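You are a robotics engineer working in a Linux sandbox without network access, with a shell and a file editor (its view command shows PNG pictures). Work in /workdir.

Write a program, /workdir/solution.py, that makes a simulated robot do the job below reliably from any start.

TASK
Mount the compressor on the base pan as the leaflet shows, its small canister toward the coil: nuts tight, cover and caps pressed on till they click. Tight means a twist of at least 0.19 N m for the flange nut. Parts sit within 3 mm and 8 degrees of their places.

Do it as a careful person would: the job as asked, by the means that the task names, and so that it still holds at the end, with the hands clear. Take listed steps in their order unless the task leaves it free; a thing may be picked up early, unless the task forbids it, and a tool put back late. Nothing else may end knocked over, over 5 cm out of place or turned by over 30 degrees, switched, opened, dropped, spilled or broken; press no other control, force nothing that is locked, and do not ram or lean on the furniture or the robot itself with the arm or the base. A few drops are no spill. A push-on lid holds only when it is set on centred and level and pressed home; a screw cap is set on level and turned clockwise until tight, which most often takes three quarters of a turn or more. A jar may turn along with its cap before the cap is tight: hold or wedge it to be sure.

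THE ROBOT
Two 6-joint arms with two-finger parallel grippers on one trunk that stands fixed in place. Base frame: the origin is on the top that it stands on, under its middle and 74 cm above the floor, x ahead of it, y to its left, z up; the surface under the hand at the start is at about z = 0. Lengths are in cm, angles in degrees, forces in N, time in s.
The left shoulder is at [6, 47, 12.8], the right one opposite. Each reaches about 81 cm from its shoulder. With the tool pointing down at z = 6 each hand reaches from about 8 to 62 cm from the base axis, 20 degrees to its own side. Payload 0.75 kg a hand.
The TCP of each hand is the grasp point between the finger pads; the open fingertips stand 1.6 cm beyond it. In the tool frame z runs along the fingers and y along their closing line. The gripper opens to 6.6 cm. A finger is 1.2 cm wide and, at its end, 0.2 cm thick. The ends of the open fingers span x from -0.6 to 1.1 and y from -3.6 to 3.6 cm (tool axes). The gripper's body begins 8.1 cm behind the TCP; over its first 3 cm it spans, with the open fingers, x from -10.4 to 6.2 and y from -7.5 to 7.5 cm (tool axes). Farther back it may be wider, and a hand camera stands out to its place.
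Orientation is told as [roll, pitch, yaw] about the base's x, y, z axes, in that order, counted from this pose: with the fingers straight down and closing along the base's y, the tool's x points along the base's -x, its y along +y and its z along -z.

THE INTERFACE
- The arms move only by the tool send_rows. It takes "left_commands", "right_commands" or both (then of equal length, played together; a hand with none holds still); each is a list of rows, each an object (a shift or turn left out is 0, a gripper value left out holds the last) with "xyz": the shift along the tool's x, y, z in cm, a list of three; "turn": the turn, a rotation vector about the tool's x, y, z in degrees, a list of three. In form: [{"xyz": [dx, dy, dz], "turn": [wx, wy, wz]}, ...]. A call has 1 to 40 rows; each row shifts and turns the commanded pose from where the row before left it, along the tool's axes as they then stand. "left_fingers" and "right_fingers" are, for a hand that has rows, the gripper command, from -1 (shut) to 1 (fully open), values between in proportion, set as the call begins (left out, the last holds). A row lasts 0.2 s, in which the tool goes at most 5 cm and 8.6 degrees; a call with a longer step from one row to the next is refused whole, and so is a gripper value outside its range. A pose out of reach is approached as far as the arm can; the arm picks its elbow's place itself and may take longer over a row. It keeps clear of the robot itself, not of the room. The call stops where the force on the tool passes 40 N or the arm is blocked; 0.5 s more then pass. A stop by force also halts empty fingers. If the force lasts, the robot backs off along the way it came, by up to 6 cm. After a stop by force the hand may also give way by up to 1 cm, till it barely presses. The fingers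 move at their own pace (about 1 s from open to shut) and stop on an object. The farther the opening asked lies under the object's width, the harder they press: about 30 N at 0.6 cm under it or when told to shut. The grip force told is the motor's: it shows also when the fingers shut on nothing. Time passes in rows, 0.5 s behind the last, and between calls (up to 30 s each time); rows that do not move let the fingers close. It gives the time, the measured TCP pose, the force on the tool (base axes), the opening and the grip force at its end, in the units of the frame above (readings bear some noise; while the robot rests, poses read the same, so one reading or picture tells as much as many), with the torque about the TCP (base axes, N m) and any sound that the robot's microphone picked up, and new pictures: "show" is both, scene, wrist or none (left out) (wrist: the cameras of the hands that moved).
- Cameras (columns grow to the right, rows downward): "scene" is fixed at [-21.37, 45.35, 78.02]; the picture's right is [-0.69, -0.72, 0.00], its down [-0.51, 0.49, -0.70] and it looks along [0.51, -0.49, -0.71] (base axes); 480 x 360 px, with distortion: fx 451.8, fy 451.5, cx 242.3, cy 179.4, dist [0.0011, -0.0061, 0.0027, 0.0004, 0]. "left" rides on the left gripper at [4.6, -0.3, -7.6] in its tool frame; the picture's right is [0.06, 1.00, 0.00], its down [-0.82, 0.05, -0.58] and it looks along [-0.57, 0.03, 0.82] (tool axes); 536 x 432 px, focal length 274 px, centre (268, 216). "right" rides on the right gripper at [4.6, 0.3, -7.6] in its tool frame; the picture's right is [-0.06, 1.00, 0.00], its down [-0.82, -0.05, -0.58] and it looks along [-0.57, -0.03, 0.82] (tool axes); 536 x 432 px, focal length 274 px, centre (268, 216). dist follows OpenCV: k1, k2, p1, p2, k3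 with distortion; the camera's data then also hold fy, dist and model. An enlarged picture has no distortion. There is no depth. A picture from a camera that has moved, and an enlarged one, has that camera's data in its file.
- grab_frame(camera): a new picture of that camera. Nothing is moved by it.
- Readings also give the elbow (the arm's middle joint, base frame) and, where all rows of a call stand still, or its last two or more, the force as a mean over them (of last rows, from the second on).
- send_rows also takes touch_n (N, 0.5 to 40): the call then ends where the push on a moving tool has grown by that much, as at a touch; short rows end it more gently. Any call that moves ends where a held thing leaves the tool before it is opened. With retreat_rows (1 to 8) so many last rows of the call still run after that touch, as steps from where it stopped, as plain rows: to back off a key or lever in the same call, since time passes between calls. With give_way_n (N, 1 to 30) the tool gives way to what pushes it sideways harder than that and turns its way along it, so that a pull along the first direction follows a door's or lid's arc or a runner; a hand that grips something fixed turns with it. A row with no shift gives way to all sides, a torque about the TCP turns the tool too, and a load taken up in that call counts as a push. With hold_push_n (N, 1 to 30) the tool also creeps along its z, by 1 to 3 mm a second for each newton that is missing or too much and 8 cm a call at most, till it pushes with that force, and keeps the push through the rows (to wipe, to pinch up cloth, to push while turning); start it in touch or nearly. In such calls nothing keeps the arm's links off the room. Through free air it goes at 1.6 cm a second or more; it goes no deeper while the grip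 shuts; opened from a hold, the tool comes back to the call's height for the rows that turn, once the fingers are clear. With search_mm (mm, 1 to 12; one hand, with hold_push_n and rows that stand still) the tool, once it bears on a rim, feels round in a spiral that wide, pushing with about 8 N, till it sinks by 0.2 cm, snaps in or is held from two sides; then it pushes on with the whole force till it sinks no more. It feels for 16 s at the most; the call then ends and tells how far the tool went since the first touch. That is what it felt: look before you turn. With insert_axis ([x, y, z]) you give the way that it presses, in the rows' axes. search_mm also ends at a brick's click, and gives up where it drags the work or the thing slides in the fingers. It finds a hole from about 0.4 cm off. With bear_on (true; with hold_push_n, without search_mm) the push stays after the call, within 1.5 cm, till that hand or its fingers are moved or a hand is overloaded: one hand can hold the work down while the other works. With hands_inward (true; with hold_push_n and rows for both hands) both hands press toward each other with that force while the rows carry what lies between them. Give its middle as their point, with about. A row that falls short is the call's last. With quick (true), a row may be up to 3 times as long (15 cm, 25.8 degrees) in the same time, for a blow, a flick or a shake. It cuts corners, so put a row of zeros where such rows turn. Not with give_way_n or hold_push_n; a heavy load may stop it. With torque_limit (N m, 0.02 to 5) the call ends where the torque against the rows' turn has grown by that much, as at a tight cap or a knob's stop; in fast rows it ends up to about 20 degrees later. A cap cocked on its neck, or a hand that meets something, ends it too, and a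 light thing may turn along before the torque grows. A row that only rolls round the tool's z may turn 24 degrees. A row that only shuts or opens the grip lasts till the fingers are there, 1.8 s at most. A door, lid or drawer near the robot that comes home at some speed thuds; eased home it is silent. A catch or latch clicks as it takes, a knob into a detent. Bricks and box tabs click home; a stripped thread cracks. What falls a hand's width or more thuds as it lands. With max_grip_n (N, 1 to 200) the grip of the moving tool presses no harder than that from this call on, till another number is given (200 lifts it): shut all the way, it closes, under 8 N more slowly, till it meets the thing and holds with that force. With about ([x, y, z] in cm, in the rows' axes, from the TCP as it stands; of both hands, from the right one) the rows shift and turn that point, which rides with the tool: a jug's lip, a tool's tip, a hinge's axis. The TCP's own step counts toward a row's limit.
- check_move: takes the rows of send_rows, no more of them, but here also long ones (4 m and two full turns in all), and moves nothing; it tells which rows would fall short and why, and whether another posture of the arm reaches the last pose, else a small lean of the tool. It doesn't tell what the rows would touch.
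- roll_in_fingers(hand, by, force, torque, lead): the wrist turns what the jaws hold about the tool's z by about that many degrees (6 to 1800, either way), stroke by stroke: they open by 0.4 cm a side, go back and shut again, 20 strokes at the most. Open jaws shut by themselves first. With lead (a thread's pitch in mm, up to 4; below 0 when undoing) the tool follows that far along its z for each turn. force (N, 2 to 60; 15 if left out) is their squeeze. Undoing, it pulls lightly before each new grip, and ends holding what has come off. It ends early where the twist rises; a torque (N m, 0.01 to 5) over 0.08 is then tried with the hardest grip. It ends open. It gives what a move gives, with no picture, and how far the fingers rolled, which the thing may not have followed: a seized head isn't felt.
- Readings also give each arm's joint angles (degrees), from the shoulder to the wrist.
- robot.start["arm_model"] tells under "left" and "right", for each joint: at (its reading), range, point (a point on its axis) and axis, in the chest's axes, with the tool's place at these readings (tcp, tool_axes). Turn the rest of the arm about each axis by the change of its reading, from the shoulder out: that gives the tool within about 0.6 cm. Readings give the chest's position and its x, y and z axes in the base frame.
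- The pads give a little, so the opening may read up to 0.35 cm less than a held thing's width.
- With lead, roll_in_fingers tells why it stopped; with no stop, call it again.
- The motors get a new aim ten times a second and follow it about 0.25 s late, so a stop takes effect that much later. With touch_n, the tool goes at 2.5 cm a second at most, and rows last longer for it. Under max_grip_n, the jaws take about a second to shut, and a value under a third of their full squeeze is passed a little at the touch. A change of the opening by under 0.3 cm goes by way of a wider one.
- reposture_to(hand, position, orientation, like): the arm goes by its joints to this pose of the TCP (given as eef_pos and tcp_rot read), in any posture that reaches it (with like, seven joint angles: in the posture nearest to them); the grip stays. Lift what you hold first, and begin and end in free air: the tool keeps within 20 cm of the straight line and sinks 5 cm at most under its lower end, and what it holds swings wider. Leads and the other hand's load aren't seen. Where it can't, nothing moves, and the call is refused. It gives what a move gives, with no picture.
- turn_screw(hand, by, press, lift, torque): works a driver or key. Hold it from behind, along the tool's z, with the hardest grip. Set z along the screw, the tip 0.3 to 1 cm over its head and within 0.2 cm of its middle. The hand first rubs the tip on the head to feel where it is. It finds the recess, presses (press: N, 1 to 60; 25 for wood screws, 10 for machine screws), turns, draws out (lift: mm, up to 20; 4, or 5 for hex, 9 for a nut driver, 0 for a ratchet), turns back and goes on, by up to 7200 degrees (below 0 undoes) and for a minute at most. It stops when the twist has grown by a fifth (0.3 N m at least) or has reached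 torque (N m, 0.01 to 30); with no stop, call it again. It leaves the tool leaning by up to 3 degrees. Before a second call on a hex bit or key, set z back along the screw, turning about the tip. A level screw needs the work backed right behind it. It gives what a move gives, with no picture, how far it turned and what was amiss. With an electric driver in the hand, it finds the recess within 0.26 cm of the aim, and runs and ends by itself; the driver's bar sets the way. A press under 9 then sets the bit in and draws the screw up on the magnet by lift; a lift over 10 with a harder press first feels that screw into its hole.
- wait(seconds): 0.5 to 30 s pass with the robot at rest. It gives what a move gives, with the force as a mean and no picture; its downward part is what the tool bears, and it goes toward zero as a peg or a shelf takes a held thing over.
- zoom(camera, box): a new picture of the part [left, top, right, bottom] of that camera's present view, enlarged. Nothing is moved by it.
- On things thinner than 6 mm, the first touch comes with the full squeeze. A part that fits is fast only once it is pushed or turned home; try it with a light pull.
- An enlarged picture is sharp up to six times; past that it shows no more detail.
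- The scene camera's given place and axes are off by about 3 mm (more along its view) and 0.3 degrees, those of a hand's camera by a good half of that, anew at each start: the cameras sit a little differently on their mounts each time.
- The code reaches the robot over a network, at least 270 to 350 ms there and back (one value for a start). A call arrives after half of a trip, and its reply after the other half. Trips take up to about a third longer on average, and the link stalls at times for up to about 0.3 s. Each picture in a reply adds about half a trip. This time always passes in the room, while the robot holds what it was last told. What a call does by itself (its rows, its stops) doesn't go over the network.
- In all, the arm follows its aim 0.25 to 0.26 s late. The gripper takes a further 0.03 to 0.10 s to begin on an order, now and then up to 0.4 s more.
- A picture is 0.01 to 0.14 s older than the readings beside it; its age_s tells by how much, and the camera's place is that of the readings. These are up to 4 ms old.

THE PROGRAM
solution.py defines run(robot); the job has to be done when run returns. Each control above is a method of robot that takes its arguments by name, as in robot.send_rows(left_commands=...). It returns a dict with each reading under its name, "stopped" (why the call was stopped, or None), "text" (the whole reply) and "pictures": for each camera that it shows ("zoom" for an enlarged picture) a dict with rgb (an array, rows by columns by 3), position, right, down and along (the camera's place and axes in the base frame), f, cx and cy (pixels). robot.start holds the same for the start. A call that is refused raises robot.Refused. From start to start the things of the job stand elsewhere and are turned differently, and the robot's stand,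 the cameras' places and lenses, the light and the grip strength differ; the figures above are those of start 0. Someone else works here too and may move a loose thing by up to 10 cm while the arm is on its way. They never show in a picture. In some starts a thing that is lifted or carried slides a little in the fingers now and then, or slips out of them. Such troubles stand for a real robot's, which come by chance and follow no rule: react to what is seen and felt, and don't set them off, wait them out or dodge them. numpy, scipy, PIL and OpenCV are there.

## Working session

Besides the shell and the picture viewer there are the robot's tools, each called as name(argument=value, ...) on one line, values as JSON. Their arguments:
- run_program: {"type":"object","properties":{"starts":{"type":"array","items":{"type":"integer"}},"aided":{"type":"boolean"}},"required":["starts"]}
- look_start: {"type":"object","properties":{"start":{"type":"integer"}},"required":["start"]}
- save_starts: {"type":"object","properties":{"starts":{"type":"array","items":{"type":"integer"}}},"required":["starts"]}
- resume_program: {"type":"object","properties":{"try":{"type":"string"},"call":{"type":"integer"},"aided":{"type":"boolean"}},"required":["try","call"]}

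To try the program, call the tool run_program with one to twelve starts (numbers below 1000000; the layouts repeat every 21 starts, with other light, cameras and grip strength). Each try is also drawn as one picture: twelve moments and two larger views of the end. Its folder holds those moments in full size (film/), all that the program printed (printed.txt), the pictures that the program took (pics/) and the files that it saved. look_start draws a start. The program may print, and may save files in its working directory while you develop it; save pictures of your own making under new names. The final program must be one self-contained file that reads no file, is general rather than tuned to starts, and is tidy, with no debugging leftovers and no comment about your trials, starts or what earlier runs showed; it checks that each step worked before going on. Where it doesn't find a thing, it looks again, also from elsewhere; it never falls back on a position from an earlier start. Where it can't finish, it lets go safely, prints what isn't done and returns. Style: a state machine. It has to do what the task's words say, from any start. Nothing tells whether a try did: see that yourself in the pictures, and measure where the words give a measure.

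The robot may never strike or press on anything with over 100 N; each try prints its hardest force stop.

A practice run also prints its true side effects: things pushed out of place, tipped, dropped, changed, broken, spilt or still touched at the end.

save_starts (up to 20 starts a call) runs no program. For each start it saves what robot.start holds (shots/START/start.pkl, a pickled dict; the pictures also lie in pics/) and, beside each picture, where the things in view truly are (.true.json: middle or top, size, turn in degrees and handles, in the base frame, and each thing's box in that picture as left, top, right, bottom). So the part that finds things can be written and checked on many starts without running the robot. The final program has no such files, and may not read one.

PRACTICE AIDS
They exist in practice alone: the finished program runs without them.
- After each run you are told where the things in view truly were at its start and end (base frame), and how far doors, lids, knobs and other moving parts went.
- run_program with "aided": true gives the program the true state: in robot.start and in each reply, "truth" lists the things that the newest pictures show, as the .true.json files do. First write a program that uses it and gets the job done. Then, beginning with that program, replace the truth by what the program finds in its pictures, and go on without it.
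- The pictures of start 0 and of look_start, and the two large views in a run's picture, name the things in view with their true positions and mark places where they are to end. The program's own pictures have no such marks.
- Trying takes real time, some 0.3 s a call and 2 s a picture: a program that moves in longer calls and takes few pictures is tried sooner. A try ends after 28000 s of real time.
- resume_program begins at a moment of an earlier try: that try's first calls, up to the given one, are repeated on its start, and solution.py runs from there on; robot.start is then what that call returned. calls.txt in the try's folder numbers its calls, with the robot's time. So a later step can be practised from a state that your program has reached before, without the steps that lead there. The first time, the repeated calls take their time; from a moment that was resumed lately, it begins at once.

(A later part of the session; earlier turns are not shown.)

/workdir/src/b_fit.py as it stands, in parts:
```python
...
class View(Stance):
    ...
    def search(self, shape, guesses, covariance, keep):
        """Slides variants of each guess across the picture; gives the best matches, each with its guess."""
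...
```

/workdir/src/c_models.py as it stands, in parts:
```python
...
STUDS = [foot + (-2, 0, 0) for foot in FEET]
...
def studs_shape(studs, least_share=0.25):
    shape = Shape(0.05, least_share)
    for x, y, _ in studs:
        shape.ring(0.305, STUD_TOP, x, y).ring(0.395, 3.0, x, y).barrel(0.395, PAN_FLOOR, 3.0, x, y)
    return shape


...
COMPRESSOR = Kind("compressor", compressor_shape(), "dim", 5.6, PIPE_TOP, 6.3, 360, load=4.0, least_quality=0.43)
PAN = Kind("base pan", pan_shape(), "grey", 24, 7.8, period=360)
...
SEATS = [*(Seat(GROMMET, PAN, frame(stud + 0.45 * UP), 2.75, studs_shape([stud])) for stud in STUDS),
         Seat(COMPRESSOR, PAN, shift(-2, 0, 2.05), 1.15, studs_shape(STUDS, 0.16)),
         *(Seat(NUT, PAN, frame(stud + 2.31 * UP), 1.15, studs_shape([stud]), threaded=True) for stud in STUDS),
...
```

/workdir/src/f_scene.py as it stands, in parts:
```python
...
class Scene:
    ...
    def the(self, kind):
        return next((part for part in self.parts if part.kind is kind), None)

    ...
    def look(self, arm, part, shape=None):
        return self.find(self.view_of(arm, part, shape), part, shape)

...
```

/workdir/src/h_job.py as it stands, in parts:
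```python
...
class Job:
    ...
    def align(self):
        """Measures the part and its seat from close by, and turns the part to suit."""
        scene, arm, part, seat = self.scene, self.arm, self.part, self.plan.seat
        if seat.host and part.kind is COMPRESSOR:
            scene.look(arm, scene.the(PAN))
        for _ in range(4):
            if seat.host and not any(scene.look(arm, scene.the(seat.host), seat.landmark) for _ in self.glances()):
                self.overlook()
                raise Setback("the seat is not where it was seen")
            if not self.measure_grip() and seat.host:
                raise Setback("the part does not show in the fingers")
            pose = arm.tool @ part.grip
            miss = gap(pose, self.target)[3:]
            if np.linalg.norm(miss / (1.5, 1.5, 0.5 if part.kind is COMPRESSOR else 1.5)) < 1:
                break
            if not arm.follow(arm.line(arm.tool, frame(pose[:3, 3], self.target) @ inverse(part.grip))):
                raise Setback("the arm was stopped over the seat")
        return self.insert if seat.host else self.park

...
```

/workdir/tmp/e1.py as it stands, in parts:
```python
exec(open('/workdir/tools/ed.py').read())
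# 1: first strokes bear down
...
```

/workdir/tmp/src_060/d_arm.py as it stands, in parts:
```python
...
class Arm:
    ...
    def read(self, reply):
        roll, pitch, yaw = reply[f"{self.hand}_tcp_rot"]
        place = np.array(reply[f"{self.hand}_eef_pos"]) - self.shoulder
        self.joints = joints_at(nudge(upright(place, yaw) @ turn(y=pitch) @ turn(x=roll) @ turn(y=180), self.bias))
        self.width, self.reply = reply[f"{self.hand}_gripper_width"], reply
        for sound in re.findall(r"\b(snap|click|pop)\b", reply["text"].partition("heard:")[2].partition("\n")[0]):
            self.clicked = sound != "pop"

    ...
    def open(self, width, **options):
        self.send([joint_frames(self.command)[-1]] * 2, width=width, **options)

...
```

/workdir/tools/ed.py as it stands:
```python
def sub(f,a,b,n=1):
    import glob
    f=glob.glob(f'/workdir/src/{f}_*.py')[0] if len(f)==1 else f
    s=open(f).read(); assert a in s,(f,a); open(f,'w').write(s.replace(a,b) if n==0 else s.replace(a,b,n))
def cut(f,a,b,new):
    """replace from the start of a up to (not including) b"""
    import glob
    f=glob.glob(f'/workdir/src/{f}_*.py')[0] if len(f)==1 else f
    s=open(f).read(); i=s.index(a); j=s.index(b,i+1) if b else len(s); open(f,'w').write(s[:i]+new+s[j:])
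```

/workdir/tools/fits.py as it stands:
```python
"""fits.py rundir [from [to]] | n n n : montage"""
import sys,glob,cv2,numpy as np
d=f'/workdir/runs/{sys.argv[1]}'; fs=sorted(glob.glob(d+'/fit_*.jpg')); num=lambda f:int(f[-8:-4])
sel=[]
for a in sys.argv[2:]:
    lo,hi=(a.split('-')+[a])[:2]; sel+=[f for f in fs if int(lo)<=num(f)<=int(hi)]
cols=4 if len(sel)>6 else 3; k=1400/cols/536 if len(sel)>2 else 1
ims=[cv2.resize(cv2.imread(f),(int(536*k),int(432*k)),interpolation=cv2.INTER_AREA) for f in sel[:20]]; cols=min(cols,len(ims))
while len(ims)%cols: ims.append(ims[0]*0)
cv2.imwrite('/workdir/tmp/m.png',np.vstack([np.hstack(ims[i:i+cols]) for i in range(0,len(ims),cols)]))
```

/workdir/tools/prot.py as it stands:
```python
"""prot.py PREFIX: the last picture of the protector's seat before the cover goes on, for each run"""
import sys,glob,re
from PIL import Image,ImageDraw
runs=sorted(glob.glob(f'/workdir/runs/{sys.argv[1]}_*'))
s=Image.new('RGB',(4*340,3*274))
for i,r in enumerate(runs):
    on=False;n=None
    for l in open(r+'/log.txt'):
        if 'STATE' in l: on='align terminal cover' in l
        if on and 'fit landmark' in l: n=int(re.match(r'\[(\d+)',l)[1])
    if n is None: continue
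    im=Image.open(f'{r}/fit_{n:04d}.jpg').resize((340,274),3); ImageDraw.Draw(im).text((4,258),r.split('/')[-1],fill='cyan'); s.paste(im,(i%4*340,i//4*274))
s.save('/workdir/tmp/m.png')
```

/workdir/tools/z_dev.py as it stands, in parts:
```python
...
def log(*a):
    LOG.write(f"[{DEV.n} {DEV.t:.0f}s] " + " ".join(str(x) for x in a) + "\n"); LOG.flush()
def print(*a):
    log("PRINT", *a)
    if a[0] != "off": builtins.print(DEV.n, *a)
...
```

View /workdir/tmp/m.png

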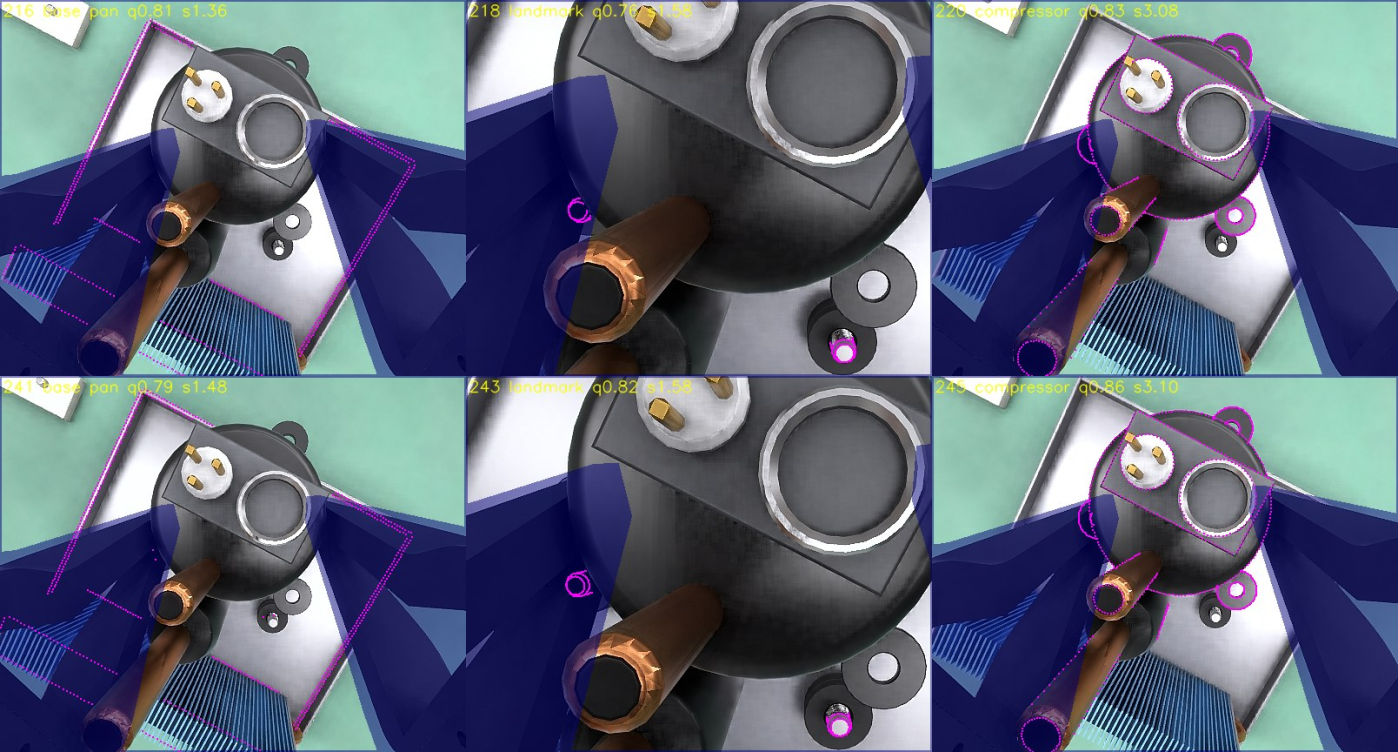

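```bash
cd /workdir && cat > tmp/e2.py <<'EOF'
exec(open('/workdir/tools/ed.py').read())
sub('h','''        if seat.host and part.kind is COMPRESSOR:
            scene.look(arm, scene.the(PAN))
''','')
sub('c','studs_shape(STUDS, 0.16)','studs_shape(STUDS, 0.2)')
EOF
python3 tmp/e2.py; W=150 tools/lgu 063_start107 250 272; tools/mv 063_start107 256 266 | cut -c1-330; echo; tools/mv 063_start94 241 246 | cut -c1-330; echo; W=150 tools/lgu 063_start105 1195 1245 | grep -v "STATE rec"; echo; W=150 tools/lgu 063_start98 700 830 | grep -v "STATE rec"
```

```text
[253] lower 9 miss [0.02 0.01 0.12] lead [-0.38 0.6 0.42 -0.15 -0.11 -0.45]
[256] fit compressor q0.69 s3.13 at[35.23 21.28 0.02] yaw163.7 tilt0.3 
[256] STATE carry compressor left w5.53
[259] fit compressor q0.69 s3.12 at[35.05 21.32 1.99] yaw163.7 tilt0.2 
[260] !! ['stops so far: 1, the hardest at 40 N', 'stopped in row 39 (left hand): the force on the tool passed its limit at 40 N (the readings are fro
[260] PRINT compressor, carry: the arm was stopped on its way
[260] STATE recover compressor left w5.53
[261] STATE carry compressor left w5.53
[264] fit compressor q0.65 s3.11 at[25.95 -5.71 4.79] yaw0.1 tilt4.4 
[265] STATE align compressor left w5.53
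[267] fit base pan q0.60 s0.96 at[30.26 -4.92 -0.64] yaw-1.1 tilt0.6 
[269] fit landmark q0.70 s3.10 at[30.2 -4.5 0.2] yaw-0.5 tilt0.0 
[271] fit compressor q0.65 s3.11 at[25.51 -7.4 5.25] yaw-0.4 tilt0.5 
[271] STATE insert compressor left w5.53
257 l rows10 [0.04 -0.12 -4.1 0.1 -2.3 0.5 ] pos[35.97 20.45 9.63] F[0.6 -0.7 -11.3] T[-0.11 -0.2 -0.11] w5.53 g25.0
260 l rows39 [-25.01 3.92 -4.9 -19.8 -2.3 162.6 ] pos[26.4 -6.79 11.25] F[-3.2 9.9 -7.6] T[0.04 0.05 0.11] w5.53 g25.0 stopped in row 39 (left hand): the force on the tool passed its limit at 40 N (th
261 l rows3 [0. 0. 0. 0. 0. 0.] pos[26.4 -6.75 10.65] F[3.4 -11.1 -3.1] T[0.08 0.06 0.07] w5.53 g25.0 None ['stops so far: 1 the hardest at 40 N']
262 l rows10 [0.15 -0.04 -1.29 0.9 -0.7 0.6 ] pos[26.26 -6.61 12.44] F[-6.1 19.7 -10.3] T[-0.1 0.03 0.09] w5.53 g25.3 None ['stops so far: 1 the hardest at 40 N']
265 l rows5 [-0.12 1.16 -1.99 -4.3 4.3 -0.7 ] pos[25.6 -7.65 12.7] F[8.1 -23.3 -4.2] T[0.1 0.14 -0.12] w5.53 g25.0 None ['stops so far: 1 the hardest at 40 N']

241 l rows9 [-0.29 0.46 0.34 6.2 -0.8 -28.3 ] pos[25.82 -6.7 13.71] F[-5.9 17.9 -11.1] T[-0.15 0.19 -0.07] w5.52 g31.3
244 l rows7 [0.93 -0.39 -3.36 -6.9 0.5 28.9 ] pos[25.81 -6.57 11.1] F[-1.3 3.1 -4.4] T[0.07 0.23 -0.1] w5.52 g31.0 stopped in row 4 (left hand): the force on the tool passed its limit at 40 N (the rea
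245 l rows3 [0. 0. 0. 0. 0. 0.] pos[25.8 -6.64 11.05] F[2.6 -7.9 0.1] T[-0.01 0.03 -0.06] w5.51 g31.1 None ['stops so far: 1 the hardest at 40 N']
246 l rows10 [0.21 0.01 -1.54 0.8 -0.1 0.8 ] pos[25.7 -6.57 12.4] F[-7.1 16.6 -11.4] T[-0.14 0.14 0.03] w5.51 g30.5 None ['stops so far: 1 the hardest at 40 N']

[1197] lower 5 miss [-0.16 -0.07 -0.02] lead [-0.55 0.33 0.83 -0.3 -0.55 -0.21]
[1200] fit blue cap q0.88 s4.00 at[23.38 34.59 0.06] yaw0.0 tilt0.3 
[1200] STATE carry blue cap left w1.51
[1203] fit blue cap q0.89 s4.00 at[23.46 34.65 2.61] yaw0.5 tilt0.1 
[1205] STATE align blue cap left w1.51
[1207] fit landmark q0.82 s4.64 at[27.8 2.21 2.48] yaw5.2 tilt0.6 
[1209] fit blue cap q0.94 s4.00 at[29.07 2.52 16.86] yaw139.8 tilt0.3 
[1209] STATE insert blue cap left w1.51
[1216] lower 6 miss [0.03 0.05 0.14] lead [-0.11 -0.18 0.62 -0.08 -0.05 -0.21]
[1219] lower 3 miss [-0.02 0.13 -0.39] lead [0.35 -0.43 1.31 -0.15 -0.48 0.3 ]
[1219] PRINT blue cap, insert: the part does not go onto its seat
[1220] STATE carry blue cap left w1.51
[1223] fit blue cap q0.93 s4.00 at[32.7 2.44 17.71] yaw139.5 tilt0.3 
[1224] STATE align blue cap left w1.51
[1226] fit landmark q0.82 s4.80 at[27.82 2.2 2.5 ] yaw5.1 tilt0.6 
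[1228] fit blue cap q0.94 s4.00 at[28.89 2.58 16.91] yaw140.0 tilt0.2 
[1228] STATE insert blue cap left w1.51
[1233] lower 4 miss [0.09 0.02 0.03] lead [-0.3 -0.22 0.73 -0.03 -0.27 -0.29]
[1239] lower 6 miss [0. -0.01 0.28] lead [0.32 -0.31 0.43 -0.09 -0.02 0.25]
[1242] lower 3 miss [-0.01 0.02 0.03] lead [0.3 -0.42 1.02 -0.12 -0.48 0.26]
[1242] STATE press blue cap left w1.5
[1243] !! ['heard: snap']
[1243] push [-0. -0. -8.] at [32.57 2.68 13.89] F [-2.0, 3.1, 11.7] lead [-0.02 1.88 0.7 -0.27 0.63 0.01]
[1243] STATE release blue cap left w1.5
[1244] push [-0. -0. -2.] at [32.57 2.68 13.9 ] F [1.7, -1.2, 8.3] lead [-0. 1.01 0.67 -0.07 0.05 -0. ]

[701] fit landmark q0.65 s2.70 at[19.72 -4.93 0.58] yaw2.5 tilt0.1 
[703] fit flange nut q0.78 s2.61 at[12.14 -7.32 5.39] yaw-47.0 tilt0.3 
[703] STATE insert flange nut right w1.23
[708] lower 4 miss [-0. -0. 0.01] lead [0.24 0.44 0.47 -0.07 -0.08 0.02]
[713] lower 5 miss [-0.02 0.03 0.08] lead [0.04 0.41 0.41 -0.14 -0.12 0.33]
[713] STATE release flange nut right w1.23
[714] push [0. 0. 0.] at [11.98 -5.43 3.44] F [-0.7, -5.0, -1.1] lead [-0.02 -0.02 -0.01 0.01 -0.28 -0.03]
[716] STATE check flange nut right w2.81
[718] fit flange nut q0.47 s3.09 at[11.45 -5.33 2.95] yaw-46.3 tilt1.0 
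[724] fit flange nut q0.40 s4.00 at[11.46 -5.4 3.58] yaw-47.6 tilt0.8 
[730] fit flange nut q0.46 s4.00 at[11.65 -5.22 3.27] yaw-47.7 tilt1.3 
[735] fit compressor q0.66 s3.78 at[17.91 -5.21 2.66] yaw2.7 tilt0.1 
[735] PRINT flange nut, check: the part is not on its seat
[738] STATE choose flange nut right w6.59
[738] STATE approach flange nut right w6.59 cost3.3 stroke0.0 lean-20 to seat5
[743] fit flange nut q0.44 s3.99 at[11.02 -5.21 4.15] yaw-46.9 tilt1.7 
[743] STATE grasp flange nut right w6.61 cost3.2 stroke0.0 lean-20 to seat5
[747] fit flange nut q0.53 s3.94 at[11.76 -5.23 3.04] yaw-47.9 tilt0.2 
[752] lower 4 miss [0.05 0.01 -0.02] lead [0. 0.68 0.81 -0.2 -0.34 0.5 ]
[755] fit flange nut q0.45 s3.19 at[11.41 -5.33 3.01] yaw-46.6 tilt6.8 
[755] STATE carry flange nut right w1.19
[758] fit flange nut q0.39 s2.42 at[11.86 -5.08 6.08] yaw-46.9 tilt3.2 
[759] STATE align flange nut right w1.19
[761] fit landmark q0.75 s2.75 at[19.87 -4.92 0.48] yaw2.3 tilt0.1 
[763] fit flange nut q0.39 s2.40 at[13.48 -6.65 5.23] yaw-47.2 tilt0.2 
[763] PRINT flange nut, align: the part does not show in the fingers
[764] STATE carry flange nut right w1.19
[767] fit flange nut q0.51 s2.31 at[13.61 -6. 7.78] yaw-44.9 tilt8.7 
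[768] STATE align flange nut right w1.19
[770] fit landmark q0.79 s2.70 at[19.99 -4.87 0.34] yaw2.2 tilt0.1 
[772] fit flange nut q0.37 s2.28 at[11.91 -5.88 5.36] yaw-20.2 tilt5.2 
[772] STATE insert flange nut right w1.19
[777] lower 4 miss [-0. 0.02 0.07] lead [-0.46 0.14 0.54 0.02 -0.07 -0.14]
[781] lower 4 miss [0.22 -0.09 0.01] lead [-0.63 0.57 0.75 -0.58 -0.09 0.67]
[781] PRINT flange nut, insert: the nut has come down beside the middle of its stud
[782] STATE carry flange nut right w1.19
[785] fit flange nut q0.50 s2.40 at[12.05 -4.78 5.78] yaw-16.8 tilt0.5 
[786] STATE align flange nut right w1.19
[788] fit landmark q0.69 s2.75 at[19.99 -4.82 0.3 ] yaw2.1 tilt0.1 
[790] fit flange nut q0.33 s2.55 at[12.3 -5.89 5.13] yaw-5.2 tilt6.4 
[790] STATE insert flange nut right w1.19
[795] lower 4 miss [0.04 0.06 0.05] lead [-0.39 0.72 0.27 -0.04 -0.33 -0.28]
[799] lower 4 miss [0.21 -0.07 0.05] lead [-0.56 0.59 0.59 -0.66 -0.08 0.47]
[799] PRINT flange nut, insert: the nut has come down beside the middle of its stud
[800] STATE carry flange nut right w1.19
[803] fit flange nut q0.37 s2.36 at[11.86 -5.07 6.1 ] yaw-4.4 tilt4.2 
[806] STATE align flange nut right w1.19
[808] fit flange nut q0.52 s2.43 at[49.89 -53.14 0.94] yaw19.5 tilt1.1 
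[808] STATE park flange nut right w1.19
[812] lower 4 miss [-0.01 0.14 -1.12] lead [-0.2 1.31 0.9 -0.06 -0.83 -0.53]
[815] STATE choose flange nut right w2.79
[815] STATE approach flange nut right w2.79 cost2.5 stroke0.0 lean20 to seat5
[819] fit flange nut q0.25 s4.00 at[50.22 -54.45 -0.13] yaw23.0 tilt0.9 
[822] fit flange nut q0.21 s4.00 at[49.98 -54.32 -0.17] yaw41.8 tilt0.8 
[825] fit flange nut q0.25 s4.00 at[50.07 -54.37 0.13] yaw74.7 tilt0.2 
[828] fit flange nut q0.25 s4.00 at[50.04 -54.41 0.03] yaw16.9 tilt0.4 
[828] PRINT flange nut, approach: the part is not where it was seen
```

```bash
cd /workdir && python3 tools/fits.py 063_start98 701-703 718-718 747-747 755-755 763-763 772-772 808-808 819-819; W=150 tools/lgu 063_start98 828 930 | grep -v "STATE rec"
```

```text
[828] fit flange nut q0.25 s4.00 at[50.04 -54.41 0.03] yaw16.9 tilt0.4 
[828] PRINT flange nut, approach: the part is not where it was seen
[831] STATE choose flange nut right w6.59
[831] STATE approach flange nut right w6.59 cost2.8 stroke0.0 lean20 to seat5
[835] STATE inspect flange nut right w6.61
[850] fit flange nut q0.56 s4.00 at[36.19 -15.38 0.02] yaw30.7 tilt0.1 
[850] STATE choose flange nut right w6.61
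[850] STATE approach flange nut right w6.61 cost2.6 stroke0.0 lean20 to seat5
[856] fit flange nut q0.66 s4.00 at[36.21 -15.45 -0.04] yaw30.7 tilt0.1 
[856] STATE grasp flange nut right w6.6 cost2.5 stroke0.0 lean20 to seat5
[860] fit flange nut q0.75 s4.00 at[36.22 -15.46 -0.07] yaw30.7 tilt0.1 
[865] lower 4 miss [0.01 0.15 0.05] lead [0.5 0.76 -0.79 -0.38 0.29 0.77]
[868] fit flange nut q0.78 s2.38 at[36.17 -15.41 -0.17] yaw30.7 tilt0.4 
[868] STATE carry flange nut right w1.22
[871] fit flange nut q0.77 s2.38 at[36.28 -15.43 2.5 ] yaw30.2 tilt0.7 
[873] STATE align flange nut right w1.22
[875] fit landmark q0.93 s4.00 at[19.93 -4.84 0.23] yaw2.2 tilt0.0 
[877] fit flange nut q0.79 s2.35 at[9.98 -7.04 5.13] yaw-22.1 tilt1.5 
[880] fit landmark q0.96 s2.81 at[19.96 -4.81 0.24] yaw2.1 tilt0.0 
[882] fit flange nut q0.77 s2.36 at[9.65 -6.92 5.23] yaw-22.3 tilt0.2 
[882] STATE insert flange nut right w1.22
[887] lower 4 miss [-0.02 0.07 -0.04] lead [-0.46 0.66 0.29 0.46 -0.4 -0.61]
[893] lower 6 miss [-0.02 -0.04 -0.11] lead [-0.52 0.84 0.95 -0.19 -1.01 0.35]
[893] STATE release flange nut right w1.22
[894] push [0. 0. 0.] at [12.18 -5.06 3.31] F [0.6, -5.9, -4.8] lead [-0.01 -0.1 0.19 -0.09 -0.28 0.17]
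[896] STATE check flange nut right w2.79
[898] fit flange nut q0.76 s4.00 at[12.16 -5.08 3.09] yaw-22.7 tilt0.5 
[898] STATE straddle flange nut right w2.79
[902] fit flange nut q0.88 s4.00 at[12.17 -5.06 3.09] yaw-22.4 tilt0.5 
[907] lower 4 miss [-0.01 0.1 0.03] lead [0.41 0.54 0.62 -0.51 -0.39 0.84]
[907] STATE run_down flange nut right w2.79 cost10.7 stroke40 lean29 to seat5
[910] fit flange nut q0.87 s4.00 at[12.18 -5.06 3.18] yaw-22.1 tilt0.3 
[924] STATE run_down flange nut right w1.36 cost10.7 stroke40 lean29 to seat5
[927] fit flange nut q0.87 s3.84 at[12.13 -5.1 3.07] yaw-14.2 tilt0.2 
```

View /workdir/tmp/m.png

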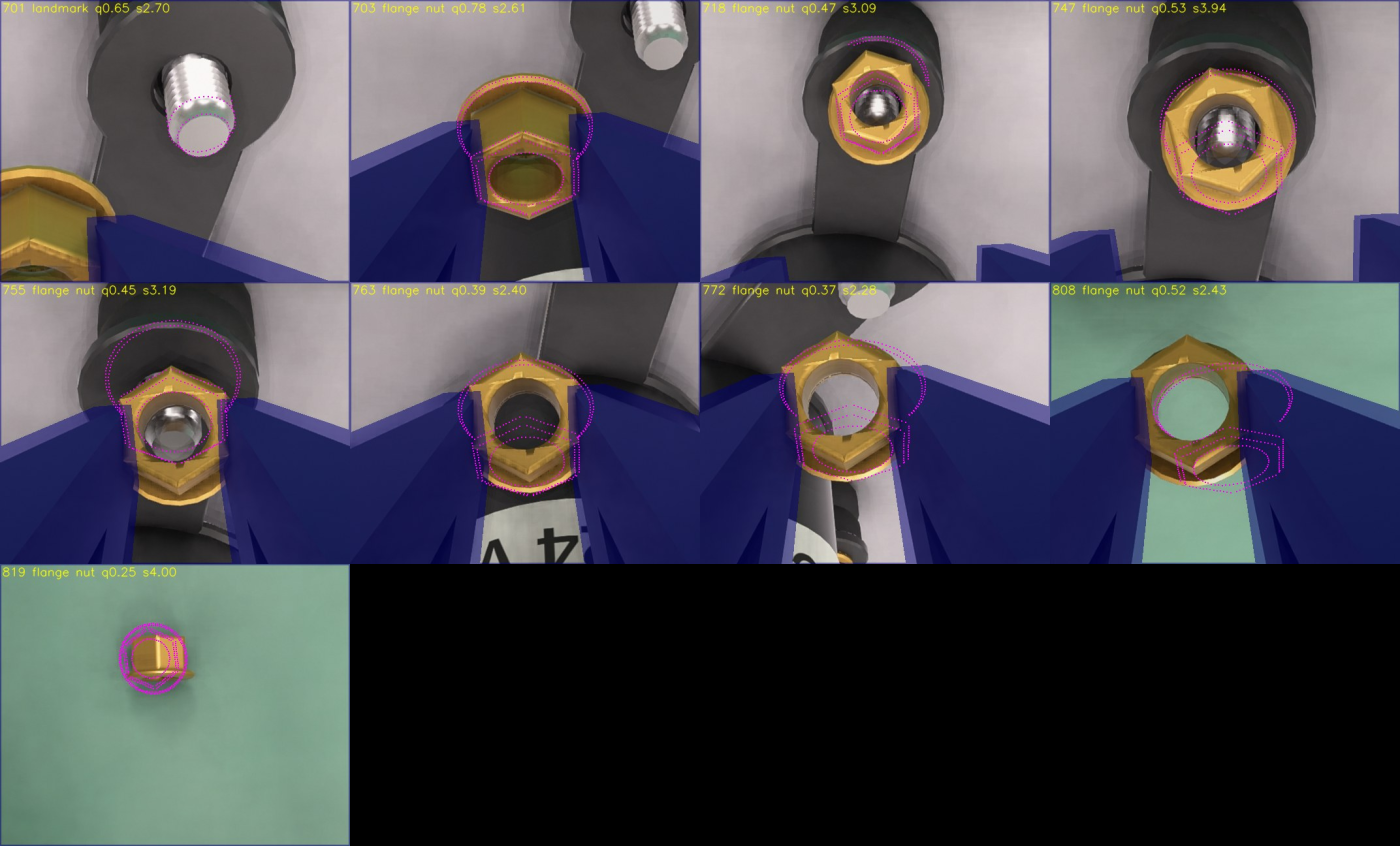

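```bash
cd /workdir && W=150 tools/lgu 063_start98 1050 1520 | grep -v "STATE rec\|run_down" | awk '/STATE choose/{f=1} f' | head -70; for r in runs/063_*; do echo -n "$r: "; grep TWIST $r/log.txt | sed 's/.*TWIST \(\S*\) friction\S* fired\(.\).*/\1\2/' | tr '\n' ' '; echo; done; python3 tools/prot.py 063
```

```text
[1151] STATE choose flange nut left w6.6
[1151] STATE search flange nut left w6.6
[1170] STATE choose flange nut left w6.6
[1170] STATE approach flange nut left w6.6 cost2.6 stroke0.0 lean29 to seat6
[1177] fit compressor q0.64 s3.82 at[18.3 -5.51 2.36] yaw3.8 tilt0.0 
[1181] STATE inspect flange nut right w6.61
[1196] fit flange nut T100 q0.47 s4.00 at[49.97 -54.41 -0.09] yaw-102.6 tilt1.2 
[1196] STATE choose flange nut right w6.61
[1196] STATE approach flange nut right w6.61 cost1.8 stroke0.0 lean20 to [50.42 -52.27 0.59]
[1201] fit flange nut T100 q0.57 s3.99 at[50.01 -54.46 -0.05] yaw-101.7 tilt1.0 
[1201] STATE grasp flange nut right w6.61 cost1.7 stroke0.0 lean20 to [50.42 -52.27 0.59]
[1205] fit flange nut T100 q0.57 s4.00 at[50. -54.44 -0.04] yaw-101.7 tilt1.0 
[1212] lower 6 miss [-0.04 0.08 -0.02] lead [-0.06 0.49 0.93 0.14 -0.3 -0.14]
[1215] fit flange nut T100 q0.88 s2.92 at[50.01 -54.59 -0.16] yaw-102.1 tilt3.1 
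[1215] STATE carry flange nut right w1.63
[1218] fit flange nut T100 q0.88 s2.92 at[50.07 -54.68 2.49] yaw-102.5 tilt3.4 
[1219] STATE align flange nut right w1.63
[1221] fit flange nut T100 q0.90 s2.95 at[50.1 -52.11 1.64] yaw59.9 tilt69.5 
[1221] STATE park flange nut right w1.63
[1227] lower 6 miss [-0.02 -0.14 -0.63] lead [0.02 1.36 0.73 0.08 -0.49 -0.85]
[1230] STATE choose flange nut right w2.82
[1230] STATE approach flange nut right w2.82 cost2.6 stroke0.0 lean29 to seat6
[1232] STATE inspect flange nut right w6.6
[1247] fit flange nut q0.52 s4.00 at[49.69 -53.17 -0.01] yaw60.9 tilt0.1 
[1247] STATE choose flange nut right w6.6
[1247] STATE approach flange nut right w6.6 cost2.6 stroke0.0 lean29 to seat6
[1252] fit flange nut q0.72 s4.00 at[49.71 -53.14 -0.08] yaw60.9 tilt0.0 
[1252] STATE grasp flange nut right w6.6 cost2.6 stroke0.0 lean29 to seat6
[1256] fit flange nut q0.84 s4.00 at[49.71 -53.13 -0.1 ] yaw61.0 tilt0.0 
[1261] lower 4 miss [0.03 0.03 0.02] lead [-0.09 0.32 0.85 -0.16 -0.43 0.33]
[1264] fit flange nut q0.81 s2.40 at[49.72 -53.15 -0.11] yaw61.2 tilt0.6 
[1264] STATE carry flange nut right w1.22
[1267] fit flange nut q0.81 s2.40 at[49.87 -53.08 2.47] yaw61.1 tilt1.3 
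[1269] STATE align flange nut right w1.22
[1271] fit landmark q0.94 s2.75 at[20.34 -5.36 0.19] yaw3.9 tilt0.1 
[1273] fit flange nut q0.84 s2.40 at[21.39 -13.34 4.92] yaw-86.2 tilt0.4 
[1273] STATE insert flange nut right w1.22
[1279] lower 5 miss [-0.05 -0.06 0.18] lead [-0.4 0.11 0.82 0.27 -0.01 -0.47]
[1282] lower 3 miss [0.04 0.03 0.06] lead [0.48 0.46 0.32 -0.86 -0.21 1.23]
[1282] STATE release flange nut right w1.22
[1283] push [0. 0. 0.] at [21.53 -10.34 3.1 ] F [2.3, 2.6, -2.1] lead [0.02 -0.04 0.11 0.16 -0.19 -0.31]
[1285] STATE check flange nut right w2.81
[1287] fit flange nut q0.85 s4.00 at[21.53 -10.29 3.05] yaw-86.3 tilt0.1 
[1287] STATE straddle flange nut right w2.81
[1293] fit flange nut q0.83 s4.00 at[21.51 -10.11 3.13] yaw-27.8 tilt0.4 
[1297] lower 3 miss [0.06 -0.13 -0.02] lead [0.32 0.34 0.78 0.28 -0.3 0.23]
[1300] fit flange nut q0.66 s4.00 at[21.45 -10.15 3.23] yaw-74.2 tilt0.1 
[1314] fit flange nut q0.76 s4.00 at[21.45 -10.34 3.26] yaw-96.0 tilt0.1 
[1327] fit flange nut q0.75 s4.00 at[21.48 -10.46 3.18] yaw-96.2 tilt0.0 
[1343] fit flange nut q0.75 s4.00 at[21.51 -10.46 3.09] yaw-96.5 tilt0.1 
[1358] fit flange nut q0.73 s3.86 at[21.45 -10.55 3. ] yaw-155.8 tilt0.2 
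[1375] fit flange nut q0.70 s4.00 at[21.41 -10.5 2.88] yaw144.1 tilt0.0 
[1387] fit flange nut q0.71 s4.00 at[21.43 -10.7 2.79] yaw143.8 tilt0.1 
[1404] fit flange nut q0.77 s3.82 at[21.38 -10.76 2.68] yaw144.7 tilt0.0 
[1409] !! ['stopped in row 9 (right hand): the torque grew by the amount asked; the commanded pose is now the measured one']
[1412] fit flange nut q0.71 s4.00 at[21.3 -10.82 2.65] yaw149.0 tilt0.1 
[1414] !! ['stopped in row 3 (right hand): the torque grew by the amount asked; the commanded pose is now the measured one']
[1417] fit flange nut q0.72 s4.00 at[21.29 -10.86 2.65] yaw146.0 tilt0.1 
[1422] fit compressor q0.63 s3.74 at[18.09 -5.99 2.32] yaw3.2 tilt0.1 
[1422] STATE straddle flange nut right w6.52
[1426] fit flange nut q0.82 s4.00 at[21.27 -10.87 2.36] yaw146.2 tilt0.2 
[1431] lower 4 miss [0.01 -0. 0.03] lead [-0.22 0.5 0.45 0. -0.07 -0.12]
[1431] STATE tighten flange nut right w2.74 cost15.3 stroke20 lean20 to seat6
[1433] fit flange nut q0.77 s4.00 at[21.27 -10.88 2.39] yaw86.2 tilt0.2 
[1441] push [-0. -0. -12.] at [21.26 -10.79 2.35] F [4.4, 11.4, 7.9] lead [0.09 1.6 1.47 -0.64 1.15 0.1 ]
[1442] TWIST 0.25 friction0.06 firedFalse flat0 w1.23>1.25 g33.2 e[-0.03 -0.09 -0.12] trim0.00
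[1446] fit flange nut q0.81 s4.00 at[21.24 -11. 2.41] yaw141.4 tilt0.1 
[1446] STATE tighten flange nut right w2.44 cost15.3 stroke20 lean20 to seat6
[1448] fit flange nut q0.79 s4.00 at[21.24 -11. 2.4 ] yaw141.8 tilt0.0 
[1457] push [-0. -0. -14.] at [21.22 -11.16 2.33] F [3.7, 8.8, 13.7] lead [0.18 1.73 1.6 -0.97 1.53 0.49]
runs/063_start102: -0.09T -0.15T -0.05T -0.02T -0.01T 0.38F 
runs/063_start104: 0.14F 0.33F 0.28F 0.21F 0.24F 0.32F 0.22F 
runs/063_start105: 0.37F 0.37F 0.19T -0.14T -0.10T -0.10T 
runs/063_start107: 0.24F 0.25F -0.18T 0.35F 0.21F 0.20F 0.20F 0.20F 0.24F 
runs/063_start109: 0.36F 0.30F 0.29F -0.07T 0.26F 0.31F 
runs/063_start92: -0.13T -0.12T -0.12T -0.08T -0.01T 0.31F 
runs/063_start93: 0.25F 0.01T -0.16T 0.26F 0.30F 0.26F 
runs/063_start94: 0.28F 0.34F 0.29F -0.10T 0.00T 0.26F 
runs/063_start95: -0.08T -0.10T -0.12T -0.15T 0.29F 0.27F 
runs/063_start96: 0.34F -0.06T 0.28F 0.23F 0.32F 0.24F 
runs/063_start97: 0.11F -0.17T -0.20T 0.43F -0.13T 0.24F 0.02T 
runs/063_start98: 0.31F -0.05T 0.34F -0.08T 0.25F 0.24F 
```

View /workdir/tmp/m.png

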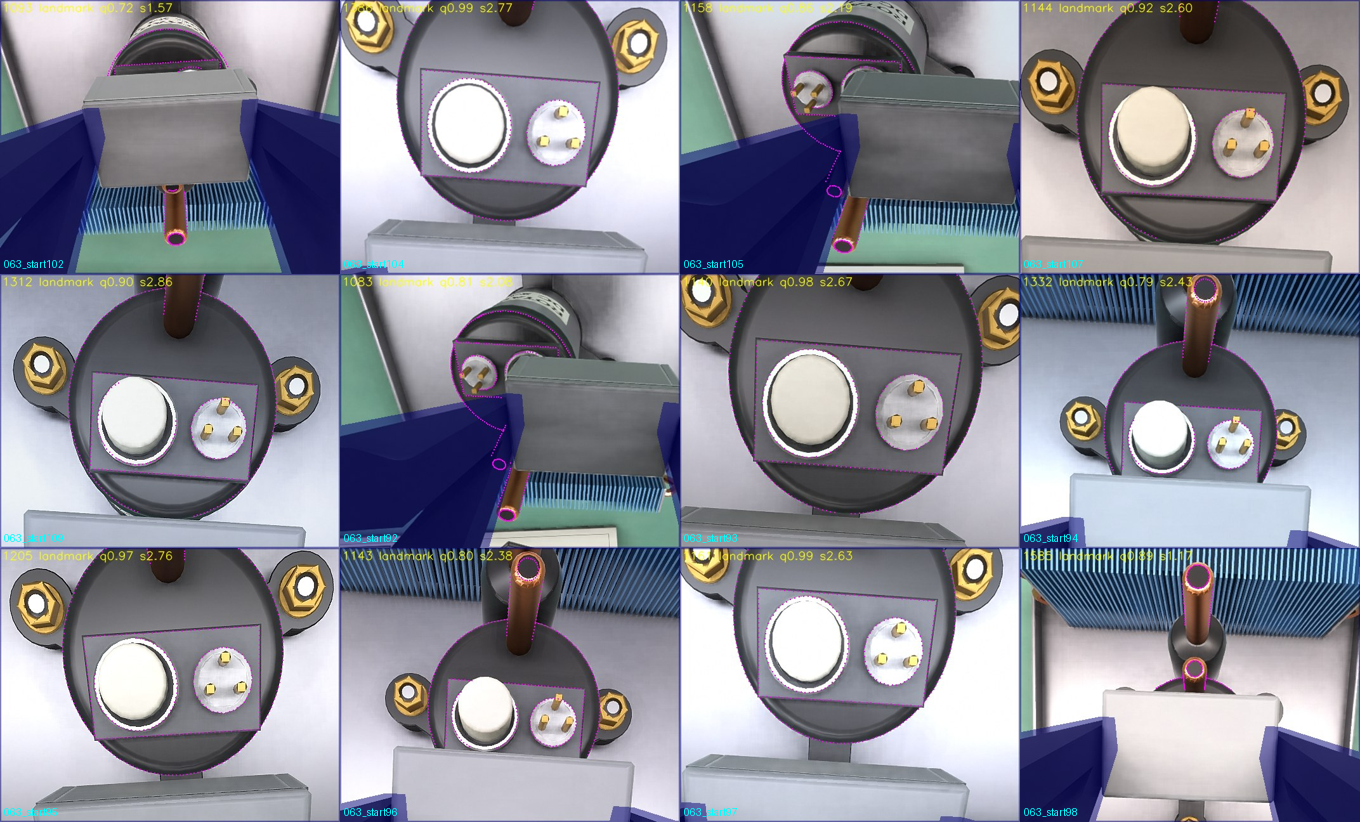

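```bash
cd /workdir && cat > tmp/panz.py <<'EOF'
import re,glob,sys
for r in sorted(sum([glob.glob(f'runs/{p}_*') for p in sys.argv[1:]],[])):
    st='';out=[]
    for l in open(r+'/log.txt'):
        m=re.search(r'STATE (\w+) (\w+)',l)
        if m: st=m[1],m[2]
        m=re.search(r'fit landmark q(\S+) shown(\S+) at\[(.*?)\] yaw(\S+) tilt(\S+)',l)
        if m and st[0]=='align' and st[1] in('grommet','compressor','flange') and float(m[1])>0.5:
            out.append(f"{st[1][0]}{float(m[3].split()[2]):.2f}/{m[5]}")
    print(r[5:],' '.join(out[:3]+['|']+[o for o in out[3:] if o[0]=='c'][-1:]+[o for o in out if o[0]=='f']))
EOF
python3 tmp/panz.py 059 060 063; W=150 tools/lgu 063_start98 1550 1610 | grep -v "STATE rec"
```

```text
059_start62 g0.23/0.3 g0.20/0.0 g0.17/0.0 | c0.19/0.1 f0.17/0.1 f0.21/0.1 f0.16/0.0 f0.20/0.0
059_start68 g0.15/0.2 g0.24/0.0 g0.15/0.0 | c0.37/0.2 f0.24/0.1 f0.14/0.0 f0.16/0.0 f0.15/0.1
059_start71 g0.26/0.3 g0.25/0.0 g0.19/0.0 | c0.24/0.0 f0.20/0.1 f0.21/0.0 f0.27/0.1
059_start72 g0.27/0.2 g0.43/0.1 g0.20/0.1 | c0.35/0.2 f0.18/0.1 f0.19/0.1 f0.25/0.0 f0.25/0.0
059_start73 g0.17/0.1 g0.23/0.0 g0.21/0.1 | c0.21/0.0 f0.18/0.1 f0.24/0.0 f0.31/0.1
059_start74 g0.21/0.1 g0.17/0.0 g0.16/0.0 | c0.23/0.1 f0.13/0.1 f0.10/0.2 f0.09/0.0 f0.09/0.0
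059_start75 g0.22/0.6 g0.02/1.0 g0.30/0.1 | c0.29/0.1 f0.23/0.1 f0.23/0.1 f0.37/0.1 f0.41/0.1
059_start76 g0.14/0.1 g0.26/0.0 g0.27/0.0 | c0.27/0.1 f0.22/0.2 f0.20/0.2 f0.30/0.1 f0.29/0.1 f0.37/0.1
059_start77 g0.15/0.1 g0.16/0.0 g0.16/0.1 | c0.17/0.0 f0.17/0.0 f0.15/0.0 f0.19/0.1 f0.17/0.0
059_start78 g0.34/0.1 g0.23/0.0 g0.16/0.0 | c0.80/0.6 f0.17/0.1 f0.19/0.0 f0.18/0.1
059_start79 g0.12/0.1 g0.12/0.1 g0.17/0.1 | c0.21/0.1 f0.13/0.1 f0.15/0.1 f0.17/0.0 f0.18/0.0
059_start80 g0.11/0.2 g0.14/0.1 g0.13/0.1 | c0.12/0.1 f0.14/0.1 f0.13/0.0 f0.13/0.1 f0.16/0.0
060_start4214 g0.12/0.2 g0.16/0.0 g0.13/0.0 | c0.34/0.1 f0.14/0.2 f0.16/0.1 f0.21/0.1 f0.20/0.1 f0.16/0.0
060_start70002 g0.28/0.1 g0.40/0.2 g0.24/0.1 | c0.33/0.1 f0.17/0.1 f0.19/0.1 f0.17/0.0 f0.24/0.1
060_start81 g0.18/0.1 g0.14/0.2 g0.07/0.2 | c0.26/0.2 f0.16/0.3 f0.14/0.0 f0.17/0.0 f0.16/0.0
060_start82 g0.18/0.1 g0.20/0.0 g0.15/0.1 | c0.17/0.1 f0.20/0.1 f0.09/0.0 f0.21/0.0
060_start83 g0.22/0.4 g0.19/0.0 g0.16/0.0 | c0.16/0.1 f0.23/0.1 f0.13/0.0 f0.14/0.0
060_start84 g0.26/0.1 g0.25/0.0 g0.26/0.1 | c0.25/0.1 f0.14/0.1 f0.30/0.0 f0.33/0.0
060_start85 g0.20/0.2 g0.26/0.0 g0.30/0.1 | c0.35/0.1 f0.29/0.1 f0.30/0.1 f0.20/0.0 f0.30/0.0
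060_start86 g0.18/0.2 g0.21/0.0 g0.20/0.0 | c0.17/0.0 f0.17/0.0 f0.26/0.1 f0.32/0.1
060_start87 g0.37/0.1 g0.21/0.0 g0.09/0.1 | c0.13/0.1 f0.23/0.1 f0.20/0.1 f0.17/0.0 f0.17/0.1 f0.21/0.0
060_start88 g0.30/0.2 g0.14/0.0 g0.11/0.1 | c0.36/0.2 f0.10/0.1 f0.10/0.0 f0.20/0.0
060_start90 g0.26/0.1 g0.22/0.0 g0.22/0.1 | c0.22/0.1 f0.18/0.0 f0.18/0.0 f0.24/0.0 f0.24/0.0 f0.29/0.1
060_start91 g0.27/0.0 g0.25/0.0 g0.19/0.2 | c0.53/0.3 f0.13/0.1 f0.19/0.0 f0.19/0.0 f0.21/0.0
063_start102 g0.36/0.2 g0.23/0.0 g0.19/0.1 | c0.23/0.1 f0.17/0.0 f0.15/0.1 f0.13/0.0 f0.14/0.0 f0.19/0.0
063_start104 g0.32/0.2 g0.21/0.0 g0.19/0.0 | c0.52/0.3 f0.40/0.4 f0.41/0.4 f0.40/0.4 f0.34/0.0 f0.31/0.0
063_start105 g0.31/0.3 g0.41/0.3 g0.39/0.1 | c0.25/0.2 f0.32/0.2 f0.35/0.0 f0.34/0.0 f0.42/0.0
063_start107 g0.16/0.1 g0.25/0.1 g0.22/0.1 | c0.20/0.0 f0.27/0.0 f0.30/0.0 f0.36/0.0
063_start109 g0.10/0.1 g0.15/0.1 g0.11/0.0 | c0.68/0.1 f0.46/0.2 f0.53/0.0 f0.46/0.1 f0.44/0.0
063_start92 g0.32/0.3 g0.23/0.0 g0.22/0.0 | c0.41/0.2 f0.25/0.1 f0.20/0.1 f0.29/0.0
063_start93 g0.26/0.1 g0.02/0.4 g0.20/0.1 | c0.24/0.1 f0.20/0.1 f0.21/0.1 f0.17/0.0 f0.24/0.0
063_start94 g0.15/0.4 g0.20/0.1 g0.18/0.0 | c0.63/0.9 f0.58/0.9 f0.47/0.1 f0.44/0.0
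063_start95 g0.33/0.0 g0.16/0.1 g0.17/0.1 | c0.50/0.7 f0.42/0.7 f0.37/0.1 f0.30/0.1 f0.26/0.0
063_start96 g0.37/0.2 g0.31/0.2 g0.14/0.3 | c0.84/0.3 f0.30/0.4 f0.29/0.1 f0.29/0.1 f0.27/0.0
063_start97 g0.21/0.1 g0.21/0.0 g0.20/0.0 | c0.23/0.0 f0.18/0.0 f0.16/0.0 f0.20/0.0 f0.25/0.0
063_start98 g0.11/0.1 g0.21/0.0 g0.19/0.1 | c0.94/0.4 f0.72/0.1 f0.68/0.1 f0.58/0.1 f0.48/0.1 f0.34/0.1 f0.30/0.1 f0.23/0.0 f0.24/0.0 f0.19/0.1
[1550] STATE align terminal cover left w4.77
[1552] fit landmark q0.85 s2.75 at[18.01 -5.92 2.54] yaw3.2 tilt0.9 
[1554] fit terminal cover q0.91 s4.00 at[13.81 -5.96 14.5 ] yaw3.3 tilt0.8 
[1554] STATE insert terminal cover left w4.77
[1561] lower 6 miss [-0.08 -0.01 0.07] lead [-0.13 -0.65 0.68 -0.1 -0.3 -0.13]
[1564] lower 3 miss [-0.04 0.02 0.01] lead [0.35 -0.83 0.16 -0.12 0.14 0.26]
[1569] lower 5 miss [-0.22 0.16 -0.47] lead [0.1 -0.43 1.52 -0.11 -0.54 -0.61]
[1569] STATE press terminal cover left w4.77
[1570] push [-0. -0. -8.] at [17.55 -6.01 12.11] F [-0.1, 7.9, 8.6] lead [0.11 1.85 0.94 -0.73 0.19 0.04]
[1571] push [-0. -0. -12.] at [17.55 -6. 12.1 ] F [-0.8, 3.0, 14.8] lead [0.02 2.13 1.65 -0.77 -0.11 -0.02]
[1572] push [-0. -0. -16.] at [17.58 -5.97 12.09] F [-0.9, 1.4, 17.8] lead [-0.01 3.08 1.06 -0.98 0.61 -0.02]
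[1573] push [-0. -0. -20.] at [17.74 -5.86 11.72] F [0.5, -6.7, 24.4] lead [-0.06 3.13 1.39 -1.42 0.52 0.15]
[1573] PRINT terminal cover, press: the part does not click
[1574] STATE carry terminal cover left w4.78
[1577] fit terminal cover q0.84 s4.00 at[17.47 -6.19 14.36] yaw3.6 tilt9.0 
[1578] STATE align terminal cover left w4.78
[1580] fit landmark q0.85 s1.25 at[17.84 -5.91 2.65] yaw3.3 tilt0.9 
[1582] fit terminal cover q0.96 s4.00 at[17.33 -5.72 14.18] yaw3.0 tilt1.3 
[1585] fit landmark q0.89 s1.17 at[17.86 -5.92 2.65] yaw3.3 tilt0.9 
[1587] fit terminal cover q0.97 s4.00 at[17.34 -5.75 14.52] yaw3.3 tilt1.4 
[1587] STATE insert terminal cover left w4.78
[1593] lower 5 miss [-0.06 -0.04 0.12] lead [-0.3 -0.83 0.1 -0.14 -0.01 -0.33]
[1597] lower 4 miss [-0. -0. 0.03] lead [-0.29 -0.7 0.63 -0.08 -0.22 -0.39]
[1602] lower 5 miss [-0.02 0.04 0.01] lead [-0.16 -0.37 0.43 -0.2 0.02 -0.28]
[1602] STATE press terminal cover left w4.78
[1603] !! ['heard: snap']
[1603] push [-0. -0. -8.] at [17.37 -5.87 11.69] F [-0.2, -3.9, 11.7] lead [0.03 1.71 1.02 -0.83 0.03 0.04]
[1603] STATE release terminal cover left w4.78
[1604] push [-0. -0. -2.] at [17.38 -5.86 11.7 ] F [0.1, 8.2, 3.5] lead [0.04 1.11 0.49 -0.31 0.07 -0.02]
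[1606] STATE check terminal cover left w6.27
[1606] STATE choose terminal cover left w6.27
[1606] STATE approach blue cap left w6.27 cost1.1 stroke0.0 lean20 to seat9
```

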